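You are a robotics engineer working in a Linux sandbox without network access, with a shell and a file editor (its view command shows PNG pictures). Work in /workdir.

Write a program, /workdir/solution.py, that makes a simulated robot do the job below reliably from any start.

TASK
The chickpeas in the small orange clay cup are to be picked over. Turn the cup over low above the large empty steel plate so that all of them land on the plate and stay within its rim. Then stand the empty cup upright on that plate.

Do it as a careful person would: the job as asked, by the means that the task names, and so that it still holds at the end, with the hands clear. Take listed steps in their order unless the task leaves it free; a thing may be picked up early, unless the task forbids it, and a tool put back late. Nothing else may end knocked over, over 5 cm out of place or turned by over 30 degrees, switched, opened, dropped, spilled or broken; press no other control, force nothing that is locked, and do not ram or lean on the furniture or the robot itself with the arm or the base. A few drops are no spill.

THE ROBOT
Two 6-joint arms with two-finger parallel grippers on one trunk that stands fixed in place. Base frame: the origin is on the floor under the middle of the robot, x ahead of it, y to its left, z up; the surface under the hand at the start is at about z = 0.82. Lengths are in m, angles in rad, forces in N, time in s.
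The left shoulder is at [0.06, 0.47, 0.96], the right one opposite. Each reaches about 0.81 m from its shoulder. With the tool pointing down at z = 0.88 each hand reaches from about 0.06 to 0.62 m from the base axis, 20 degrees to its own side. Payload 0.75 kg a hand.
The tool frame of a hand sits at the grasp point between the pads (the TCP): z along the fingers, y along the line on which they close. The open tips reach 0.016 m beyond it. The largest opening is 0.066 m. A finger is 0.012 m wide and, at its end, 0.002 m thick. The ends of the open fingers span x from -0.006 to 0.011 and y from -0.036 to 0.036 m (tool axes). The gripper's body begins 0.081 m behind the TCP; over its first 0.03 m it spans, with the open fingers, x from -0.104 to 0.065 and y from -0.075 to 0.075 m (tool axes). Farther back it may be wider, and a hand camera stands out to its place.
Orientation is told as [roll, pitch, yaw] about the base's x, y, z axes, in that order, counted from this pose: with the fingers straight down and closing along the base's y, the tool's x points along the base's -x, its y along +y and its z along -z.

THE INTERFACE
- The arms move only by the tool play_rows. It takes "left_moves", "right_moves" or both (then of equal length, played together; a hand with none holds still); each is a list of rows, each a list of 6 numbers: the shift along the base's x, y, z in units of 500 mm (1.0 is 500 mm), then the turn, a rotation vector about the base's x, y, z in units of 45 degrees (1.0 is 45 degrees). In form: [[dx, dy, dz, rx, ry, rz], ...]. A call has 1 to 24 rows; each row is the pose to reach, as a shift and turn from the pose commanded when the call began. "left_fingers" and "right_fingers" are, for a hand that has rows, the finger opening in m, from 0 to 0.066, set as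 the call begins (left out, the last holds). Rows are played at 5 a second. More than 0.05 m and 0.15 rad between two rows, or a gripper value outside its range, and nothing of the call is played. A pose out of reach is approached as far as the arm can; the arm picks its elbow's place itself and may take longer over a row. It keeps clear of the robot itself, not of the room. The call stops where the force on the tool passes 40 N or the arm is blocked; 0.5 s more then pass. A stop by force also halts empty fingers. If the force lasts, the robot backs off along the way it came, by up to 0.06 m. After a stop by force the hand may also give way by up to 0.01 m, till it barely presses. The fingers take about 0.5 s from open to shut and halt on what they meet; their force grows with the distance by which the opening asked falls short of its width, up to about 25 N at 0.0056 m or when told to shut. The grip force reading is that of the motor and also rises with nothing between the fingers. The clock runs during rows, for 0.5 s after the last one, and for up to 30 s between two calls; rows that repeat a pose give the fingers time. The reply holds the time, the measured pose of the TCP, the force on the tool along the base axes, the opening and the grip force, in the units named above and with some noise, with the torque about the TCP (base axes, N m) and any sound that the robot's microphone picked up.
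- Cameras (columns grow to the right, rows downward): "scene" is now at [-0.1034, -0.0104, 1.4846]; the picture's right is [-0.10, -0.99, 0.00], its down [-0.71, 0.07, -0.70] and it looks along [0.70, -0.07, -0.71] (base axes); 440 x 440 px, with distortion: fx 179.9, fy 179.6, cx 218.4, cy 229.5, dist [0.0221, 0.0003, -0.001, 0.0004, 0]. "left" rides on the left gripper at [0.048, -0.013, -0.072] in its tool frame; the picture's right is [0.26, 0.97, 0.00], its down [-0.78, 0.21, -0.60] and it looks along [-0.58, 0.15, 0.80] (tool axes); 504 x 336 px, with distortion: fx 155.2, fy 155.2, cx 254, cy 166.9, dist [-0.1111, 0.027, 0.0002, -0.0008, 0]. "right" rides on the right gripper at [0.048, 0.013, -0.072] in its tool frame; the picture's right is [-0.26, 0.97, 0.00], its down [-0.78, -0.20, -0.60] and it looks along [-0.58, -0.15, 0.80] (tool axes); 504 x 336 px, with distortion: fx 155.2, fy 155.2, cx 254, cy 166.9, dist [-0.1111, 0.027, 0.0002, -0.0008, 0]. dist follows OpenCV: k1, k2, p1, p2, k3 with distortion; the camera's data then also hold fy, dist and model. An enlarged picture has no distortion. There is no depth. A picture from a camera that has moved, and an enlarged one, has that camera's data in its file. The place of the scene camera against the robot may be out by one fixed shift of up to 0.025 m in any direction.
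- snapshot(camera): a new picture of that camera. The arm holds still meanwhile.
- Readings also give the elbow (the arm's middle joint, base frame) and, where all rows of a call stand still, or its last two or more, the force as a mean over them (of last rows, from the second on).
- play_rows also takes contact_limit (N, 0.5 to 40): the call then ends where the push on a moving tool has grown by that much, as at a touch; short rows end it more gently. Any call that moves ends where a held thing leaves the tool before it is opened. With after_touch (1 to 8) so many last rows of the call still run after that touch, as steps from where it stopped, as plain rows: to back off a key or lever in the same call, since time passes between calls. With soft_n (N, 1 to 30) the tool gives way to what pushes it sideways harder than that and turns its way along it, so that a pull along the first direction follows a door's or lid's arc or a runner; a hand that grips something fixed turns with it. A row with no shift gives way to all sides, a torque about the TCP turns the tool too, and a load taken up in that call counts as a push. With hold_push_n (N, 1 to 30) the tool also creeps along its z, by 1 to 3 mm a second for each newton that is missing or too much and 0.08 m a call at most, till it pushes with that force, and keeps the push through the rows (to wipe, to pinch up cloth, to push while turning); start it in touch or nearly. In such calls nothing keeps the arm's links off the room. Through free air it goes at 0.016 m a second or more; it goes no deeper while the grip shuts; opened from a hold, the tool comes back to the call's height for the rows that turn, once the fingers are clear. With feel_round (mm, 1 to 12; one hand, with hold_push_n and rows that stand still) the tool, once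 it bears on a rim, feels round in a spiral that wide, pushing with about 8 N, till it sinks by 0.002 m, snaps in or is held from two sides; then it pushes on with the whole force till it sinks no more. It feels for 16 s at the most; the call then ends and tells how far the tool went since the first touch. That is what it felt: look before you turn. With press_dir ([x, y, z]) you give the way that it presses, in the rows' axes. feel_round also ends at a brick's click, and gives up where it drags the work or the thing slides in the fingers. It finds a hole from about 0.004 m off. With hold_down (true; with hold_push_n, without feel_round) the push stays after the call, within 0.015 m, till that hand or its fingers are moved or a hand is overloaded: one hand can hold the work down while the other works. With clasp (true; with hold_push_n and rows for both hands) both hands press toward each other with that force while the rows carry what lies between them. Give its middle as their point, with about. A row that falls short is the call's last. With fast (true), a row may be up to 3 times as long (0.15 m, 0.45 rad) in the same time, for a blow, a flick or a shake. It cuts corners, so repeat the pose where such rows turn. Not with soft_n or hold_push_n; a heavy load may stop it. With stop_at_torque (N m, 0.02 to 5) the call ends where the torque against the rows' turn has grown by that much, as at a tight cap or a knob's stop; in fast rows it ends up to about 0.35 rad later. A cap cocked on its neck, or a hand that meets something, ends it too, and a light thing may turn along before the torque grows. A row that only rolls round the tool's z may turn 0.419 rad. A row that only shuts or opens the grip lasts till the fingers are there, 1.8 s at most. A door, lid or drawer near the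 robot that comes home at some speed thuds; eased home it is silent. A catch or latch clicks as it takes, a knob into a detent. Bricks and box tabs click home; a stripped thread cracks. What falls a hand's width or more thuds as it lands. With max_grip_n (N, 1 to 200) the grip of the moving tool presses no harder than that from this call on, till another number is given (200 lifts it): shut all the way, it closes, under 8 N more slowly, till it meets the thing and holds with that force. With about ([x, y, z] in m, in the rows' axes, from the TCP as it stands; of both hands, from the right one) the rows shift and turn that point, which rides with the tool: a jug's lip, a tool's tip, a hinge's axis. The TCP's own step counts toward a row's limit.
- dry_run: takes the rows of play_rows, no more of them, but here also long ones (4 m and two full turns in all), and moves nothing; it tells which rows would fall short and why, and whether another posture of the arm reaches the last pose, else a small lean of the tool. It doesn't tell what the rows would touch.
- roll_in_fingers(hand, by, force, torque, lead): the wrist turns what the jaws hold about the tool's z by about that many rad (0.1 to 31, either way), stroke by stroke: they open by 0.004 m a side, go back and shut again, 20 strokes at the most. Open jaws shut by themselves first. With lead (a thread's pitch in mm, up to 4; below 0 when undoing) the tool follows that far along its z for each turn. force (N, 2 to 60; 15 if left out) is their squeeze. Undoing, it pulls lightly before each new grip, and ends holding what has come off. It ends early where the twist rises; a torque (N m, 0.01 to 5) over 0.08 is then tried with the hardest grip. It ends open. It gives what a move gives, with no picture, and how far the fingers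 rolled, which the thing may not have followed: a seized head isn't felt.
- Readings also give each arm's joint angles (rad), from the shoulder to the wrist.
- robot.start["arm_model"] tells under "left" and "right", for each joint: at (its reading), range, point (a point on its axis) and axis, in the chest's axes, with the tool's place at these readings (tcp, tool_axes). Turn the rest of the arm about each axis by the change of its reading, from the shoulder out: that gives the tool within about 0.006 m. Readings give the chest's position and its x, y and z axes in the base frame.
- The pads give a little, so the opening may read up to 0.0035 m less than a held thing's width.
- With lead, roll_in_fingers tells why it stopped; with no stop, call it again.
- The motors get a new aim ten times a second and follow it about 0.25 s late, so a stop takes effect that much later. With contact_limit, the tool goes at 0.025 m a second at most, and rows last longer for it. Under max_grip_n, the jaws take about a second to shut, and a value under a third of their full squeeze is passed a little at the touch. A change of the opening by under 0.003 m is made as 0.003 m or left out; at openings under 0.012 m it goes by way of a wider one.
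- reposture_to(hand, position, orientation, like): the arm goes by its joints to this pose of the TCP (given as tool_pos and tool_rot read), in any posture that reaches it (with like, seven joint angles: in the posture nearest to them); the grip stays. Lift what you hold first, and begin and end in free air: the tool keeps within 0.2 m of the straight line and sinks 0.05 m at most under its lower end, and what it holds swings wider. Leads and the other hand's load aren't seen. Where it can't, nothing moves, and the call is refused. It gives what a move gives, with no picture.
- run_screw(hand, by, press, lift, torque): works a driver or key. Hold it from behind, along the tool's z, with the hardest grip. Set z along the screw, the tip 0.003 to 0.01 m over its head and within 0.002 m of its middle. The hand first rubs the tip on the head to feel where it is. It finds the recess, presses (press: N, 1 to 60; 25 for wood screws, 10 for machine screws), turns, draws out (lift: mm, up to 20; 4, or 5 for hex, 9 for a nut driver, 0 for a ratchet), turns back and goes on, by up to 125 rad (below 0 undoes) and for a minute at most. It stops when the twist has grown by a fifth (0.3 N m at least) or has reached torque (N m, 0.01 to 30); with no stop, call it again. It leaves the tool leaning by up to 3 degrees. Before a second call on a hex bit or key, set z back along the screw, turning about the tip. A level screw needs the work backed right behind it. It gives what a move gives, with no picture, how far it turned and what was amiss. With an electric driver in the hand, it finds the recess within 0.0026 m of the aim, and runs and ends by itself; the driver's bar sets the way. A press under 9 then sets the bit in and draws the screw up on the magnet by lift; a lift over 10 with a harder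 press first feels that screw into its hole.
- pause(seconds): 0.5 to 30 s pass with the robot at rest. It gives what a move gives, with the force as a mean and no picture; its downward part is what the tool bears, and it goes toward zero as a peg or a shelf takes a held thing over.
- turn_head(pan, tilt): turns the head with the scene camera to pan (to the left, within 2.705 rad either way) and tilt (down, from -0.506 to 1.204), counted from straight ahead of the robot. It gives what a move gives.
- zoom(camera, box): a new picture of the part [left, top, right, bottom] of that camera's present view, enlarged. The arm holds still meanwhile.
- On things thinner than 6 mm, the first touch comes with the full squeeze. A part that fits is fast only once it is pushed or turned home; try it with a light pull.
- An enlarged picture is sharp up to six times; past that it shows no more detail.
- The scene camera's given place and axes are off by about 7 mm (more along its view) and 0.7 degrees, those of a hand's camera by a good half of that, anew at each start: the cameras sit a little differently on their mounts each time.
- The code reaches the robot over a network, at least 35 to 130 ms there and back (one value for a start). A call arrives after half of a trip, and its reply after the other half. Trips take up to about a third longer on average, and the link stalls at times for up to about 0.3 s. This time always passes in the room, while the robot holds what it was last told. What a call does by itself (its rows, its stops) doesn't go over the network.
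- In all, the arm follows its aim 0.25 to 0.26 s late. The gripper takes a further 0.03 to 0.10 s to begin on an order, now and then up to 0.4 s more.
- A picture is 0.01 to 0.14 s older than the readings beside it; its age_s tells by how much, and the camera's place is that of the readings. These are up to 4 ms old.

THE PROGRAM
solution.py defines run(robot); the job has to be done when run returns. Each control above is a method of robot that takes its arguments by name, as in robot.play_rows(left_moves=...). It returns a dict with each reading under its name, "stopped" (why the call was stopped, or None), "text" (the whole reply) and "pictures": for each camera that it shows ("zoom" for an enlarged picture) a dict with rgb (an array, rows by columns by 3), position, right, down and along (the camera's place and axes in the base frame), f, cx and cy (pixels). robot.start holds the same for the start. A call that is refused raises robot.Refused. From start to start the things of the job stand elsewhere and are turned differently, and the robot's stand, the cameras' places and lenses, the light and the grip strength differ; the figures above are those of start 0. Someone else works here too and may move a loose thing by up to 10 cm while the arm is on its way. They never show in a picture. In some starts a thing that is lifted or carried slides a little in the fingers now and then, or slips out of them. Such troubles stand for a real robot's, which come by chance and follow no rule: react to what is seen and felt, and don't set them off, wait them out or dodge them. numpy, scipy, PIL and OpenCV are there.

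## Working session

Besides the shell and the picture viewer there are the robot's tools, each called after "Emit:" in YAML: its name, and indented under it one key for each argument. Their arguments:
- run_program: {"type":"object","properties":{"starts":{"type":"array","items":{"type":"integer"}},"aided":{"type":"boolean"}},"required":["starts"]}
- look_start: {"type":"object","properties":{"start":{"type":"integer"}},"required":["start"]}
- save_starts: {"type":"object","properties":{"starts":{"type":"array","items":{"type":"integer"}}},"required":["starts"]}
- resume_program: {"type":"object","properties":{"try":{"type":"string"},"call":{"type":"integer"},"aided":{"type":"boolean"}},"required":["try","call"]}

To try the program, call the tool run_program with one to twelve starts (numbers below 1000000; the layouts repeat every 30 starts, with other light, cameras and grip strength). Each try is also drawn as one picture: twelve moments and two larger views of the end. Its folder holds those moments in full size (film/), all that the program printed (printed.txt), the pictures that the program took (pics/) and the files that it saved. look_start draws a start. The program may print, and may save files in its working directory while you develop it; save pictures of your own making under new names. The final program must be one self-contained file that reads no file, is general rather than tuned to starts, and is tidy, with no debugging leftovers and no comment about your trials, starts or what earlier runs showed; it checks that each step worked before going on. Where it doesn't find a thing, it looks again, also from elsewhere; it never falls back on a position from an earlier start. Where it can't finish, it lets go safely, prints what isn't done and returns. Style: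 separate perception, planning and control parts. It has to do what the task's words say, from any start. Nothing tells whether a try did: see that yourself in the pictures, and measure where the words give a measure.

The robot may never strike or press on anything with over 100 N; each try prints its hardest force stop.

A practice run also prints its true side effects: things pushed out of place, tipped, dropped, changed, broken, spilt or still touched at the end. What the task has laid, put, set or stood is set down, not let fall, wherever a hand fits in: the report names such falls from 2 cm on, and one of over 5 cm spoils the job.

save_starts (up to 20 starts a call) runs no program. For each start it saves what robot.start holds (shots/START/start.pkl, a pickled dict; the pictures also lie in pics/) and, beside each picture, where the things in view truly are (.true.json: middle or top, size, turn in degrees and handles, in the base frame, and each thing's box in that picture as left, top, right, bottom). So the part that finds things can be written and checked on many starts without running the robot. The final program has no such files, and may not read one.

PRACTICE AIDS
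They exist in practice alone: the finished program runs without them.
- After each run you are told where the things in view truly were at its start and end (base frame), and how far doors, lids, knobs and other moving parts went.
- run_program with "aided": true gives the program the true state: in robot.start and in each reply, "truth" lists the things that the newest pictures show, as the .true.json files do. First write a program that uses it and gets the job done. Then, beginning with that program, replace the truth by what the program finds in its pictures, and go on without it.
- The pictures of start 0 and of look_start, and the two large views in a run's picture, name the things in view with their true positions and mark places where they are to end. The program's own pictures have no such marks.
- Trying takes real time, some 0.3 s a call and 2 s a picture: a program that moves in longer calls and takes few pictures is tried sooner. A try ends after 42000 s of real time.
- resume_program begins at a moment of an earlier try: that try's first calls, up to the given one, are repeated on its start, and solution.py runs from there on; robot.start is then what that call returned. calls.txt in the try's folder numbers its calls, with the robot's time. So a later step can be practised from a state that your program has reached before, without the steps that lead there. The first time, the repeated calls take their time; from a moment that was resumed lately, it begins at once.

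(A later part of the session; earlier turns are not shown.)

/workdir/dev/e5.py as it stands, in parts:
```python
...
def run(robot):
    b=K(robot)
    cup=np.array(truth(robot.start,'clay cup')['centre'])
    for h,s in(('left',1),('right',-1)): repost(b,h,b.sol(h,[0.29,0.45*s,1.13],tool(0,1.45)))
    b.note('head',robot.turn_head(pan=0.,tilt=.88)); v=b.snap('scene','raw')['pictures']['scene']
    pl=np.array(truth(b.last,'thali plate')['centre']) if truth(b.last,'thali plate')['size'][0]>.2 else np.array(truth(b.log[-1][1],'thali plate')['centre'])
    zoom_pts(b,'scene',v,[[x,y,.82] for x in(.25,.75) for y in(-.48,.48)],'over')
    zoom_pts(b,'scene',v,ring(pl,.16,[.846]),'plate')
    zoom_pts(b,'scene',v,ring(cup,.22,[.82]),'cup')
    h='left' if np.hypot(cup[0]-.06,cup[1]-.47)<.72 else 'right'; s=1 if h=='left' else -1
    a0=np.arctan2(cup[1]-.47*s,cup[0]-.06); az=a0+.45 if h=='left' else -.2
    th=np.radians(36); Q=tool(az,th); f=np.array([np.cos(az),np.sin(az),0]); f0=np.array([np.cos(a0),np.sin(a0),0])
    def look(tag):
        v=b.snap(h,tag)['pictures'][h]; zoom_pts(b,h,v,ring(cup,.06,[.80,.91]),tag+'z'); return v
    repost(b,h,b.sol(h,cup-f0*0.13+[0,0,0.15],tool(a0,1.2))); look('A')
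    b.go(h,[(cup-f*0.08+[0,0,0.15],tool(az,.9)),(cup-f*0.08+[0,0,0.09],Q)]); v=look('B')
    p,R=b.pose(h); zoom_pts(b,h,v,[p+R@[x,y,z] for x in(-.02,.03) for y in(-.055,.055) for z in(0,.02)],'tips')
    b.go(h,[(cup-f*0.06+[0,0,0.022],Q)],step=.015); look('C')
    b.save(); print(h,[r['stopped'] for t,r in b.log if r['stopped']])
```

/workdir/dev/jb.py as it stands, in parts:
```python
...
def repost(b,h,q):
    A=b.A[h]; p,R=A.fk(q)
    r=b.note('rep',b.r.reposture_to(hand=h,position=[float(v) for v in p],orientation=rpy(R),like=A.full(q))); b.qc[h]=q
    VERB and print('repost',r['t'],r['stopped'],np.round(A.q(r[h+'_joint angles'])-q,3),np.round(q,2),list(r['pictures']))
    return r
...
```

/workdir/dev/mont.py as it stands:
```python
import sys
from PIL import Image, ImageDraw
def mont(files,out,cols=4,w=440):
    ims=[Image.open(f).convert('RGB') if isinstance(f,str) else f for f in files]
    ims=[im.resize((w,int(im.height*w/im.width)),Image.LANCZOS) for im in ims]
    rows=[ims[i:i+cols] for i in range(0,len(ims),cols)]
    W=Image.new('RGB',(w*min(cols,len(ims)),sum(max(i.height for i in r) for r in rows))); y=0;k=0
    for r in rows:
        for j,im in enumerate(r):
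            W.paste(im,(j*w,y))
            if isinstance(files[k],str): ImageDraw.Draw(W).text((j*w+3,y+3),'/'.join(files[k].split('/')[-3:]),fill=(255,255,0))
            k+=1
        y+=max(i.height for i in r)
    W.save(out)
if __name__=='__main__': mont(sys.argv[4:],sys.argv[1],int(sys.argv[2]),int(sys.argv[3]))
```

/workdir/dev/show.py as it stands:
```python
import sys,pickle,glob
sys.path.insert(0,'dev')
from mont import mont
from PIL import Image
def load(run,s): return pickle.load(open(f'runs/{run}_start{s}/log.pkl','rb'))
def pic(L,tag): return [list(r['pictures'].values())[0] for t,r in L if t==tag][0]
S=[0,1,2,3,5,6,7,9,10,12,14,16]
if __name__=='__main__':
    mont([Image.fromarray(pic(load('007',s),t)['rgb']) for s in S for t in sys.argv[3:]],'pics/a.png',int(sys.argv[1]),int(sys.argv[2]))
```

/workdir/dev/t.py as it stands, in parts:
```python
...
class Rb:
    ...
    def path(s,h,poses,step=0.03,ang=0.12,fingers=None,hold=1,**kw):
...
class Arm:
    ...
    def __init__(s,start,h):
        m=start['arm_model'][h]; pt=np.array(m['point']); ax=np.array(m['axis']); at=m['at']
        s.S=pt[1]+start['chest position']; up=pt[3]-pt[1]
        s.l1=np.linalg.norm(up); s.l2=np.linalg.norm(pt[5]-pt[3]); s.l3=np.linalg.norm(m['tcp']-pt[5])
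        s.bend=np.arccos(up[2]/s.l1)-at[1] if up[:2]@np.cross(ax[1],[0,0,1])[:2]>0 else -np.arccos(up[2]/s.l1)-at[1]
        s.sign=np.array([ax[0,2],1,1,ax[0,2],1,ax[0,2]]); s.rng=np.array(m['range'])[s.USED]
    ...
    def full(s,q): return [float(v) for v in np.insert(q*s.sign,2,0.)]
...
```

View /workdir/pics/a.png

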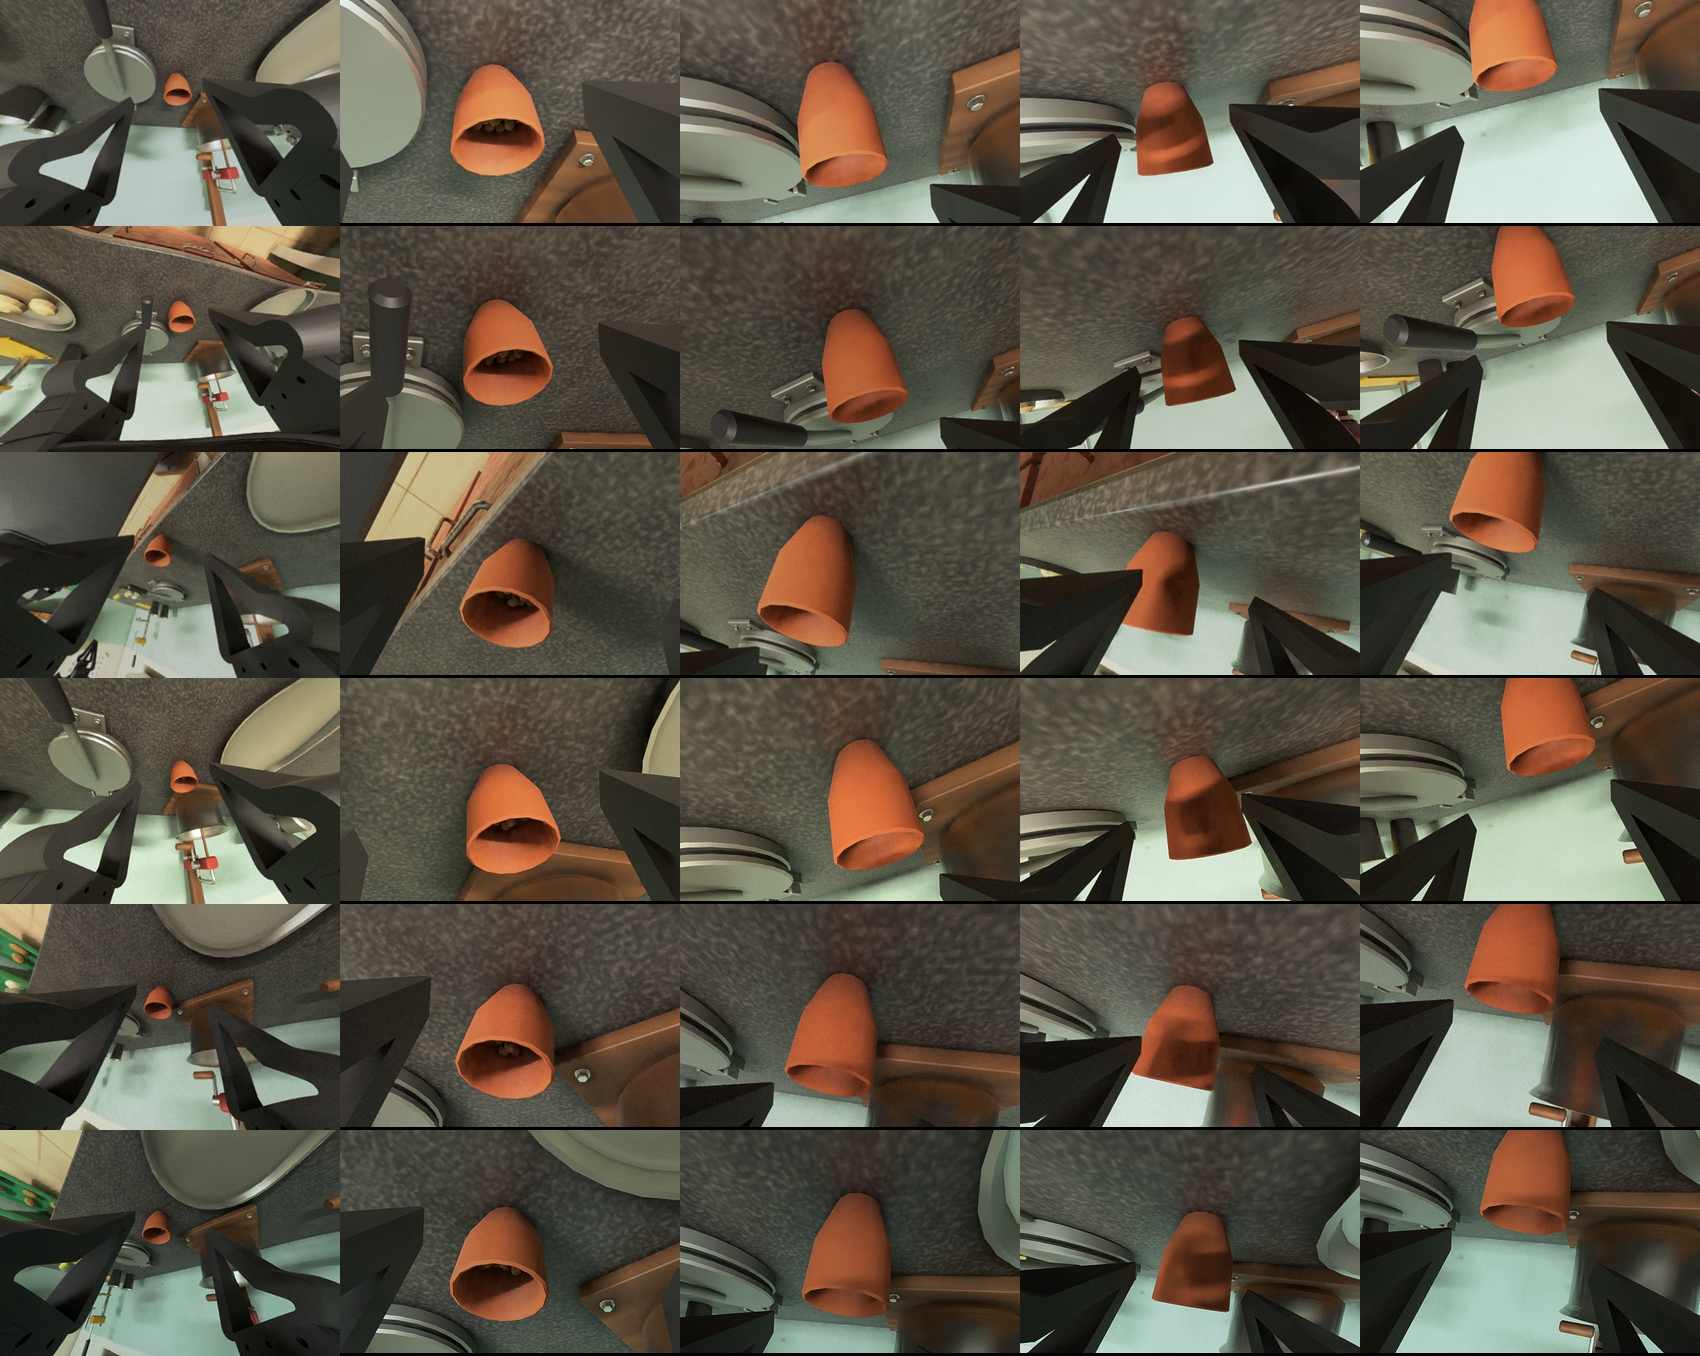

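```bash
mkdir -p /workdir/src; cd /workdir; cat > src/a_head.py <<'E'
"""Turn a cup of chickpeas over above a steel plate, then stand it on that plate.

The parts, in order: geometry, perception, planning, control and the job itself.
Lengths are in m and angles in rad.  A pose is a pair (position, rotation matrix).
"""
import copy
from dataclasses import dataclass

import cv2
import numpy as np
from scipy import ndimage
from scipy.optimize import least_squares
from scipy.spatial.transform import Rotation

UP = np.array([0.0, 0.0, 1.0])
COUNTER_Z = 0.82

CUP_PROFILE = ((0.0, 0.018), (0.030, 0.0297), (0.070, 0.0338))  # (height, radius)
CUP_HEIGHT, CUP_RADIUS = CUP_PROFILE[-1]
PLATE_RADIUS = 0.129
PLATE_FLOOR_RADIUS = 0.114
PLATE_FLOOR_Z = COUNTER_Z + 0.007
PLATE_RIM_Z = COUNTER_Z + 0.026

OPEN = 0.066
TOOL_DOWN = np.diag([-1.0, 1.0, -1.0])  # the tool's axes at roll, pitch, yaw = 0


class Failure(Exception):
    """A step that cannot be completed."""


# ---------------------------------------------------------------------- geometry

def turn(vector):
    return Rotation.from_rotvec(vector).as_matrix()


def turn_between(first, second):
    """The rotation vector, in outer axes, that takes one orientation to another."""
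    return Rotation.from_matrix(second @ first.T).as_rotvec()


def about_y(angle):
    c, s = np.cos(angle), np.sin(angle)
    return np.array([[c, 0.0, s], [0.0, 1.0, 0.0], [-s, 0.0, c]])


def about_z(angle):
    c, s = np.cos(angle), np.sin(angle)
    return np.array([[c, -s, 0.0], [s, c, 0.0], [0.0, 0.0, 1.0]])


def tool_axes(heading, pitch, roll=0.0):
    """Fingers along a heading, pitched down from level; at no roll the camera is below."""
    return about_z(heading) @ about_y(np.pi / 2 + pitch) @ about_z(roll)


def level(heading):
    return np.array([np.cos(heading), np.sin(heading), 0.0])


def bearing(vector):
    return np.arctan2(vector[1], vector[0])


def at_height(point, z):
    return np.array([point[0], point[1], z])


def apart(first, second):
    """The distance between points as seen from above."""
    return np.linalg.norm(np.asarray(first)[..., :2] - np.asarray(second)[..., :2], axis=-1)


def circle(radius, z, count=32):
    angles = np.linspace(0, 2 * np.pi, count, endpoint=False)
    return np.c_[radius * np.cos(angles), radius * np.sin(angles), np.full(count, z)]


def lattice(*axes):
    return np.stack(np.meshgrid(*axes, indexing="ij"), -1).reshape(-1, len(axes))


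def span(half, step):
    return np.arange(-round(half / step), round(half / step) + 1) * step


def placed(pose, points):
    return pose[0] + points @ pose[1].T


def compose(outer, inner):
    return outer[0] + outer[1] @ inner[0], outer[1] @ inner[1]


def inverse(pose):
    return -pose[1].T @ pose[0], pose[1].T


def shifted(pose, shift):
    return pose[0] + shift, pose[1]


def tilt_of(axes):
    return np.arccos(np.clip(axes[2, 2], -1, 1))


def straight(first, second, step, angle_step):
    """Poses along the straight way from one pose (left out) to another."""
    shift, rotation = second[0] - first[0], turn_between(first[1], second[1])
    count = max(1, int(np.ceil(max(np.linalg.norm(shift) / step,
                                   np.linalg.norm(rotation) / angle_step))))
    return [(first[0] + shift * k, turn(rotation * k) @ first[1])
            for k in np.arange(1, count + 1) / count]


class Kinematics:
    """One arm: yaw, shoulder, elbow and a spherical wrist (roll, bend, roll)."""

    MOVING = [0, 1, 3, 4, 5, 6]

    def __init__(self, start, side):
        model = start["arm_model"][side]
        points, axes = np.array(model["point"]), np.array(model["axis"])
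        upper = points[3] - points[1]
        self.shoulder = points[1] + start["chest position"]
        self.upper_arm = np.linalg.norm(upper)
        self.forearm = np.linalg.norm(points[5] - points[3])
        self.hand = np.linalg.norm(model["tcp"] - points[5])
        self.crook = np.arctan2(upper @ np.cross(axes[1], UP), upper[2]) - model["at"][1]
        sense = np.sign(axes[0, 2])
        self.sense = np.array([sense, 1, 1, sense, 1, sense])
        self.limits = np.array(model["range"])[self.MOVING]

    def from_reading(self, reading):
        return np.array(reading)[self.MOVING] * self.sense

    def to_reading(self, joints):
        return np.insert(joints * self.sense, 2, 0.0).tolist()

    def pose(self, joints):
        yaw = about_z(joints[0])
        upper = yaw @ about_y(joints[1] + self.crook)
        fore = yaw @ about_y(joints[1] + joints[2])
        axes = fore @ about_z(joints[3]) @ about_y(joints[4]) @ about_z(joints[5])
        return (self.shoulder + upper[:, 2] * self.upper_arm + fore[:, 2] * self.forearm
                + axes[:, 2] * self.hand), axes

    def stretch(self, pose):
        """The wrist's distance from the shoulder as a share of the most it can be."""
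        wrist = pose[0] - pose[1][:, 2] * self.hand
        return np.linalg.norm(wrist - self.shoulder) / (self.upper_arm + self.forearm)

    def joints(self, pose):
        """The elbow-up solution with the wrist bent forward, or None."""
        if not 0.2 < self.stretch(pose) < 0.996:
            return None
        wrist = pose[0] - pose[1][:, 2] * self.hand - self.shoulder
        a, b, d = self.upper_arm, self.forearm, np.linalg.norm(wrist)
        yaw, slant = bearing(wrist), np.arccos(wrist[2] / d)
        shoulder = slant - np.arccos((a * a + d * d - b * b) / (2 * a * d)) - self.crook
        fore = slant + np.arccos((b * b + d * d - a * a) / (2 * b * d))
        rest = (about_z(yaw) @ about_y(fore)).T @ pose[1]
        joints = np.array([yaw, shoulder, fore - shoulder, bearing(rest[:, 2]), tilt_of(rest),
                           np.arctan2(rest[2, 1], -rest[2, 0])])
        inside = (joints > self.limits[:, 0] + 0.04) & (joints < self.limits[:, 1] - 0.04)
        return joints if inside.all() else None


E
cat > src/b_view.py <<'E'
# -------------------------------------------------------------------- perception

class View:
    """A picture and its camera."""

    def __init__(self, picture):
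        self.rgb = picture["rgb"].astype(np.float32)
        self.pose = (np.array(picture["position"], float),
                     np.c_[picture["right"], picture["down"], picture["along"]].astype(float))
        self.focal = np.array([picture["f"], picture.get("fy", picture["f"])], float)
        self.centre = np.array([picture["cx"], picture["cy"]], float)
        self.radial = picture["dist"][:2] if picture.get("dist") is not None else (0.0, 0.0)
        self.size = np.array(self.rgb.shape[1::-1])

    def seen_from(self, pose):
        view = copy.copy(self)
        view.pose = pose
        return view

    def project(self, points):
        local = (points - self.pose[0]) @ self.pose[1]
        plane = local[..., :2] / np.maximum(local[..., 2:], 1e-3)
        square = np.minimum((plane ** 2).sum(-1, keepdims=True), 4.0)
        plane = plane * (1 + self.radial[0] * square + self.radial[1] * square ** 2)
        return self.centre + self.focal * plane

    def pixels_per_m(self, point):
        return self.focal[0] / max((point - self.pose[0]) @ self.pose[1][:, 2], 0.03)

    def holds(self, pixels):
        return ((pixels > 1) & (pixels < self.size - 2)).all(-1)

    def box_round(self, points):
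        """The part of the picture that holds the points, or None if they are outside it."""
        pixels = self.project(points)
        low = np.clip(pixels.min(0), 0, self.size).astype(int)
        high = np.clip(pixels.max(0) + 1, 0, self.size).astype(int)
        return [*low.tolist(), *high.tolist()] if (high - low).min() >= 12 else None

    def brightness(self):
        return self.rgb.mean(-1)

    def redness(self):
        """About 0.2 on the clay, lit or shaded, and about 0 on anything grey."""
        rgb = blurred(self.rgb, 0.8)
        return (rgb[..., 0] - rgb[..., 1]) / (rgb.sum(-1) + 60)


def blurred(image, sigma):
    return cv2.GaussianBlur(image, (0, 0), sigma)


def sample(image, pixels):
    return ndimage.map_coordinates(image, [pixels[..., 1], pixels[..., 0]], order=1,
                                   mode="nearest")


def normals_of(tangents):
    normals = np.c_[tangents[:, 1], -tangents[:, 0]]
    return normals / (np.linalg.norm(normals, axis=1, keepdims=True) + 1e-9)


def convex_outline(view, pose, corners, count=72):
    """Points of a convex body, in its own axes, spread evenly along its silhouette,
    and the silhouette's outward normals in the picture."""
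    pixels = view.project(placed(pose, corners))
    hull = cv2.convexHull(pixels.astype(np.float32), returnPoints=False)[:, 0]
    hull = np.r_[hull, hull[0]]
    sides = np.diff(pixels[hull], axis=0)
    run = np.r_[0, np.cumsum(np.linalg.norm(sides, axis=1))]
    where = (np.arange(count) + 0.5) / count * run[-1]
    side = np.clip(np.searchsorted(run, where) - 1, 0, len(sides) - 1)
    share = ((where - run[side]) / (np.diff(run)[side] + 1e-9))[:, None]
    points = corners[hull[side]] * (1 - share) + corners[hull[side + 1]] * share
    return points, normals_of(sides[side])


@dataclass
class Edges:
    """Model points with the edges that were found for them in a picture."""
    points: np.ndarray
    normals: np.ndarray
    pixels: np.ndarray

    def misfit(self, view, pose):
        """How far each point lies from its edge, in m at the point's distance."""
        points = placed(pose, self.points)
        off = ((view.project(points) - self.pixels) * self.normals).sum(1)
        return off / view.pixels_per_m(points.mean(0))

    def only(self, keep):
        return Edges(self.points[keep], self.normals[keep], self.pixels[keep])


def find_edges(view, image, pose, outline, reach, least, either_way=False):
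    """Along each normal of an outline, the steepest fall of the image within reach."""
    points, normals = outline
    pixels = view.project(placed(pose, points))
    reach = max(2.5, reach * view.pixels_per_m(placed(pose, points).mean(0)))
    steps = span(reach + 1.5, 0.5)
    profile = sample(image, pixels[:, None] + steps[:, None] * normals[:, None])
    fall, steps = profile[:, :-6] - profile[:, 6:], steps[3:-3]
    fall = np.abs(fall) if either_way else fall
    rows = np.arange(len(points))
    best = np.clip((fall * (1 - 0.4 * (steps / reach) ** 2)).argmax(1), 1, len(steps) - 2)
    before, peak, after = (fall[rows, best + k] for k in (-1, 0, 1))
    fine = np.clip((after - before) / (2 * np.maximum(2 * peak - before - after, 1e-9)), -1, 1)
    found = pixels + (steps[best] + 0.5 * fine)[:, None] * normals
    return Edges(points, normals, found).only((peak > least) & view.holds(found))


@dataclass
class Fit:
    pose: tuple
    edges: Edges
    support: float  # the share of the outline that lies on edges


def fit_outline(view, image, outline_at, pose, leeway, reaches, least, either_way=False):
    """Shift and tilt a model until its outline lies on the edges of an image.
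    The leeway is how far it may be expected to go: along x, y, z and about x, y."""
    def moved(change):
        change = change * leeway
        return pose[0] + change[:3], pose[1] @ turn([change[3], change[4], 0.0])

    leeway, change = np.array(leeway), np.zeros(5)
    grain = max(0.0004, 0.4 / view.pixels_per_m(pose[0]))
    for reach in reaches:
        outline = outline_at(view, moved(change))
        edges = find_edges(view, image, moved(change), outline, reach, least, either_way)
        if len(edges.points) < 8:
            return Fit(moved(change), edges, 0.0)
        scale = max(grain, reach / 5)

        def residuals(trial):
            off = edges.misfit(view, moved(trial)) / scale
            return np.r_[np.sign(off) * np.sqrt(np.log1p(off ** 2)), trial]

        change = least_squares(residuals, change, max_nfev=25).x
    edges = edges.only(np.abs(edges.misfit(view, moved(change))) < 2.5 * grain)
    return Fit(moved(change), edges, len(edges.points) / len(outline[0]))


CUP_CORNERS = np.concatenate([circle(radius, z, 48) for z, radius in CUP_PROFILE])
CUP_MIDDLE = UP * CUP_HEIGHT * 0.55


def cup_outline(view, pose):
    return convex_outline(view, pose, CUP_CORNERS)


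def cup_likeness(view, redness, feet, axes):
    """For each place of the foot: how much redder it is inside the outline than outside."""
    middle = np.median(feet, axis=0)
    spokes = (cup_outline(view, (middle, axes))[0][::2] - CUP_MIDDLE) @ axes.T
    swing = bearing((feet - view.pose[0]).T) - bearing(middle - view.pose[0])
    spokes = np.einsum("nij,kj->nki", turn(np.outer(swing, UP)), spokes)
    centres = (feet + axes @ CUP_MIDDLE)[:, None]
    inner, outer = (view.project(centres + k * spokes) for k in (0.82, 1.2))
    contrast = np.clip(sample(redness, inner) - sample(redness, outer), -0.05, 0.12)
    return (contrast * view.holds(inner)).mean(1)


def find_cup(view, feet, leeway, axes=np.eye(3)):
    """The cup's fit near the likeliest of the given places of its foot, or None."""
    feet = feet[view.holds(view.project(feet + axes @ CUP_MIDDLE))]
    if not len(feet):
        return None
    redness = view.redness()
    likeness = cup_likeness(view, redness, feet, axes)
    if likeness.max() < 0.04:
        return None
    fit = fit_outline(view, redness, cup_outline, (feet[likeness.argmax()], axes), leeway,
                      (0.008, 0.005, 0.003, 0.0015), least=0.012)
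    return fit if fit.support > 0.5 else None


PLATE_RIM = circle(PLATE_RADIUS, 0.0, 96)


def plate_outline(view, pose):
    return convex_outline(view, pose, PLATE_RIM, 120)


def rim_likeness(view, centres):
    """For each centre: how well the picture shows a brighter disc with the rim's edge."""
    shade = np.log(blurred(view.brightness(), 0.8) + 20)
    rim = PLATE_RIM[::2]
    inner, outer = (view.project(centres[:, None] + k * rim) for k in (0.965, 1.035))
    contrast = np.clip(sample(shade, inner) - sample(shade, outer), -0.1, 0.25)
    return (contrast * view.holds(outer)).mean(1)


def find_plate(view, centres):
    """The fit of the large plate's rim near the likeliest of the centres, or None."""
    likeness = rim_likeness(view, centres)
    if likeness.max() < 0.06:
        return None
    fit = fit_outline(view, np.log(blurred(view.brightness(), 0.7) + 20), plate_outline,
                      (centres[likeness.argmax()], np.eye(3)), (0.02, 0.02, 0.02, 1e-5, 1e-5),
                      (0.008, 0.005, 0.003), least=0.06)
    return fit if fit.support > 0.4 else None


E
cat > dev/tp.py <<'E'
import sys,time; sys.path.insert(0,'dev')
exec(open('src/a_head.py').read()+open('src/b_view.py').read())
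from show import *
np.set_printoptions(suppress=True,linewidth=200,precision=1)
def truth(r,name):
    c=[x for x in r['truth'] if x['name']==name]; return np.array(max(c,key=lambda x:x.get('size',[0])[0])['centre'])
def draw(v,fits,k=1):
    im=cv2.resize(v.rgb.astype(np.uint8),None,fx=k,fy=k,interpolation=cv2.INTER_CUBIC)
    for f,ol in fits:
        if f is None: continue
        for u in v.project(placed(f.pose,ol(v,f.pose)[0])): cv2.circle(im,tuple(np.round((u+.5)*k-.5).astype(int)),1,(0,0,255),-1)
        for u in f.edges.pixels: cv2.circle(im,tuple(np.round((u+.5)*k-.5).astype(int)),1,(0,255,0),-1)
    return Image.fromarray(im)
E
cat > dev/t1.py <<'E'
exec(open('dev/tp.py').read())
ims=[]
for s in S:
    L=load('007',s); r=[r for t,r in L if t=='over'][0]; cup=truth(r,'clay cup')-[0,0,.035]; pl=at_height(truth(r,'thali plate'),PLATE_RIM_Z)
    v=View(pic(L,'over')); t=time.time()
    C=lattice(np.arange(.2,.75,.006),np.arange(-.55,.55,.006),[PLATE_RIM_Z]); lk=rim_likeness(v,C); o=apart(C,pl)>.06
    p=find_plate(v,C); C=C-UP*.026; ck=cup_likeness(v,v.redness(),C,np.eye(3)); oc=apart(C,cup)>.07
    c=find_cup(v,C,(.02,.02,.02,1e-5,1e-5))
    v2=View(pic(L,'plate')); p2=find_plate(v2,p.pose[0]+lattice(span(.012,.004),span(.012,.004),[0]))
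    v3=View(pic(L,'cup')); c2=find_cup(v3,at_height(c.pose[0],p2.pose[0][2]-.026)+lattice(span(.03,.004),span(.03,.004),[0]),(.02,.02,1e-5,1e-5,1e-5))
    print(s,'rim %.3f/%.3f cup %.3f/%.3f'%(lk.max(),lk[o].max(),ck.max(),ck[oc].max()),'P',(p.pose[0]-pl)*1e3,(p2.pose[0]-pl)*1e3,'%.2f %.2f'%(p.support,p2.support),'C',(c2.pose[0]-cup)*1e3,'%.2f %.2f'%(c.support,c2.support),'rel',(p2.pose[0]-pl-c2.pose[0]+cup)*1e3,round(time.time()-t,1))
    if s in(0,6,7,16): ims+=[draw(v,[(p,plate_outline),(c,cup_outline)]),draw(v2,[(p2,plate_outline)])]
mont(ims,'pics/a.png',4,440)
E
python3 dev/t1.py
```

```text
0 rim 0.230/0.087 cup 0.120/0.065 P [-12.3  -5.5  -9.5] [-10.3  -6.  -12.7] 0.90 0.82 C [ -4.7  -6.9 -12.7] 0.89 0.56 rel [-5.7  1.  -0. ] 2.9
1 rim 0.250/0.074 cup 0.120/0.068 P [20.4 -0.6 -1.7] [21.7 -1.1 -4.2] 1.00 0.88 C [23.8 -1.1 -4.2] 0.81 0.79 rel [-2.1  0.  -0. ] 3.1
2 rim 0.233/0.082 cup 0.120/0.060 P [-22.2  -4.9 -10.7] [-20.7  -5.8 -13.3] 1.00 1.00 C [-20.8  -6.5 -13.3] 0.92 0.64 rel [ 0.1  0.7 -0. ] 2.7
3 rim 0.235/0.082 cup 0.120/0.059 P [ 5.8  7.1 -5.8] [ 8.5  6.5 -9.2] 0.91 0.91 C [ 8.7  6.  -9.2] 0.86 0.75 rel [-0.2  0.6 -0. ] 2.7
5 rim 0.157/0.082 cup 0.120/0.053 P [ 27.6 -18.8 -20.3] [ 29.6 -18.5 -23. ] 0.89 0.88 C [ 30.3 -19.9 -23. ] 0.97 0.64 rel [-0.7  1.3 -0. ] 2.5
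6 rim 0.230/0.079 cup 0.119/0.062 P [-0.4 -3.1  3.4] [ 3.2 -3.6 -1. ] 0.86 0.76 C [ 1.4 -5.  -1. ] 1.00 0.71 rel [ 1.9  1.4 -0. ] 3.1
7 rim 0.148/0.081 cup 0.120/0.070 P [  5.9 -15.  -24.9] [  9.6 -13.6 -29.4] 0.88 0.87 C [ 10.2 -15.1 -29.4] 0.94 0.60 rel [-0.6  1.6 -0. ] 2.9
9 rim 0.235/0.077 cup 0.120/0.071 P [21.2 -3.6 -9.3] [ 22.7  -3.9 -11.8] 0.91 0.90 C [ 27.1  -4.9 -11.8] 0.85 0.68 rel [-4.4  1.  -0. ] 3.1
10 rim 0.197/0.075 cup 0.118/0.066 P [  5.  -17.1 -14.2] [  8.1 -16.9 -18.4] 0.85 0.79 C [  5.4 -19.  -18.4] 0.97 0.74 rel [ 2.7  2.2 -0. ] 3.2
12 rim 0.249/0.084 cup 0.120/0.063 P [-1.5 11.3 -4.7] [ 1.8 11.5 -9.5] 1.00 1.00 C [ 3.9 10.8 -9.5] 1.00 0.64 rel [-2.1  0.7 -0. ] 2.4
14 rim 0.187/0.080 cup 0.120/0.062 P [  1.3  -7.1 -21.6] [  2.4  -7.9 -23.5] 0.93 0.85 C [  6.9  -8.8 -23.5] 0.97 0.68 rel [-4.5  0.9 -0. ] 2.3
16 rim 0.250/0.078 cup 0.120/0.070 P [  2.  -16.5  -7.4] [  4.6 -16.5 -11.9] 1.00 1.00 C [  5.5 -18.1 -11.9] 1.00 0.61 rel [-0.9  1.6 -0. ] 2.3
```

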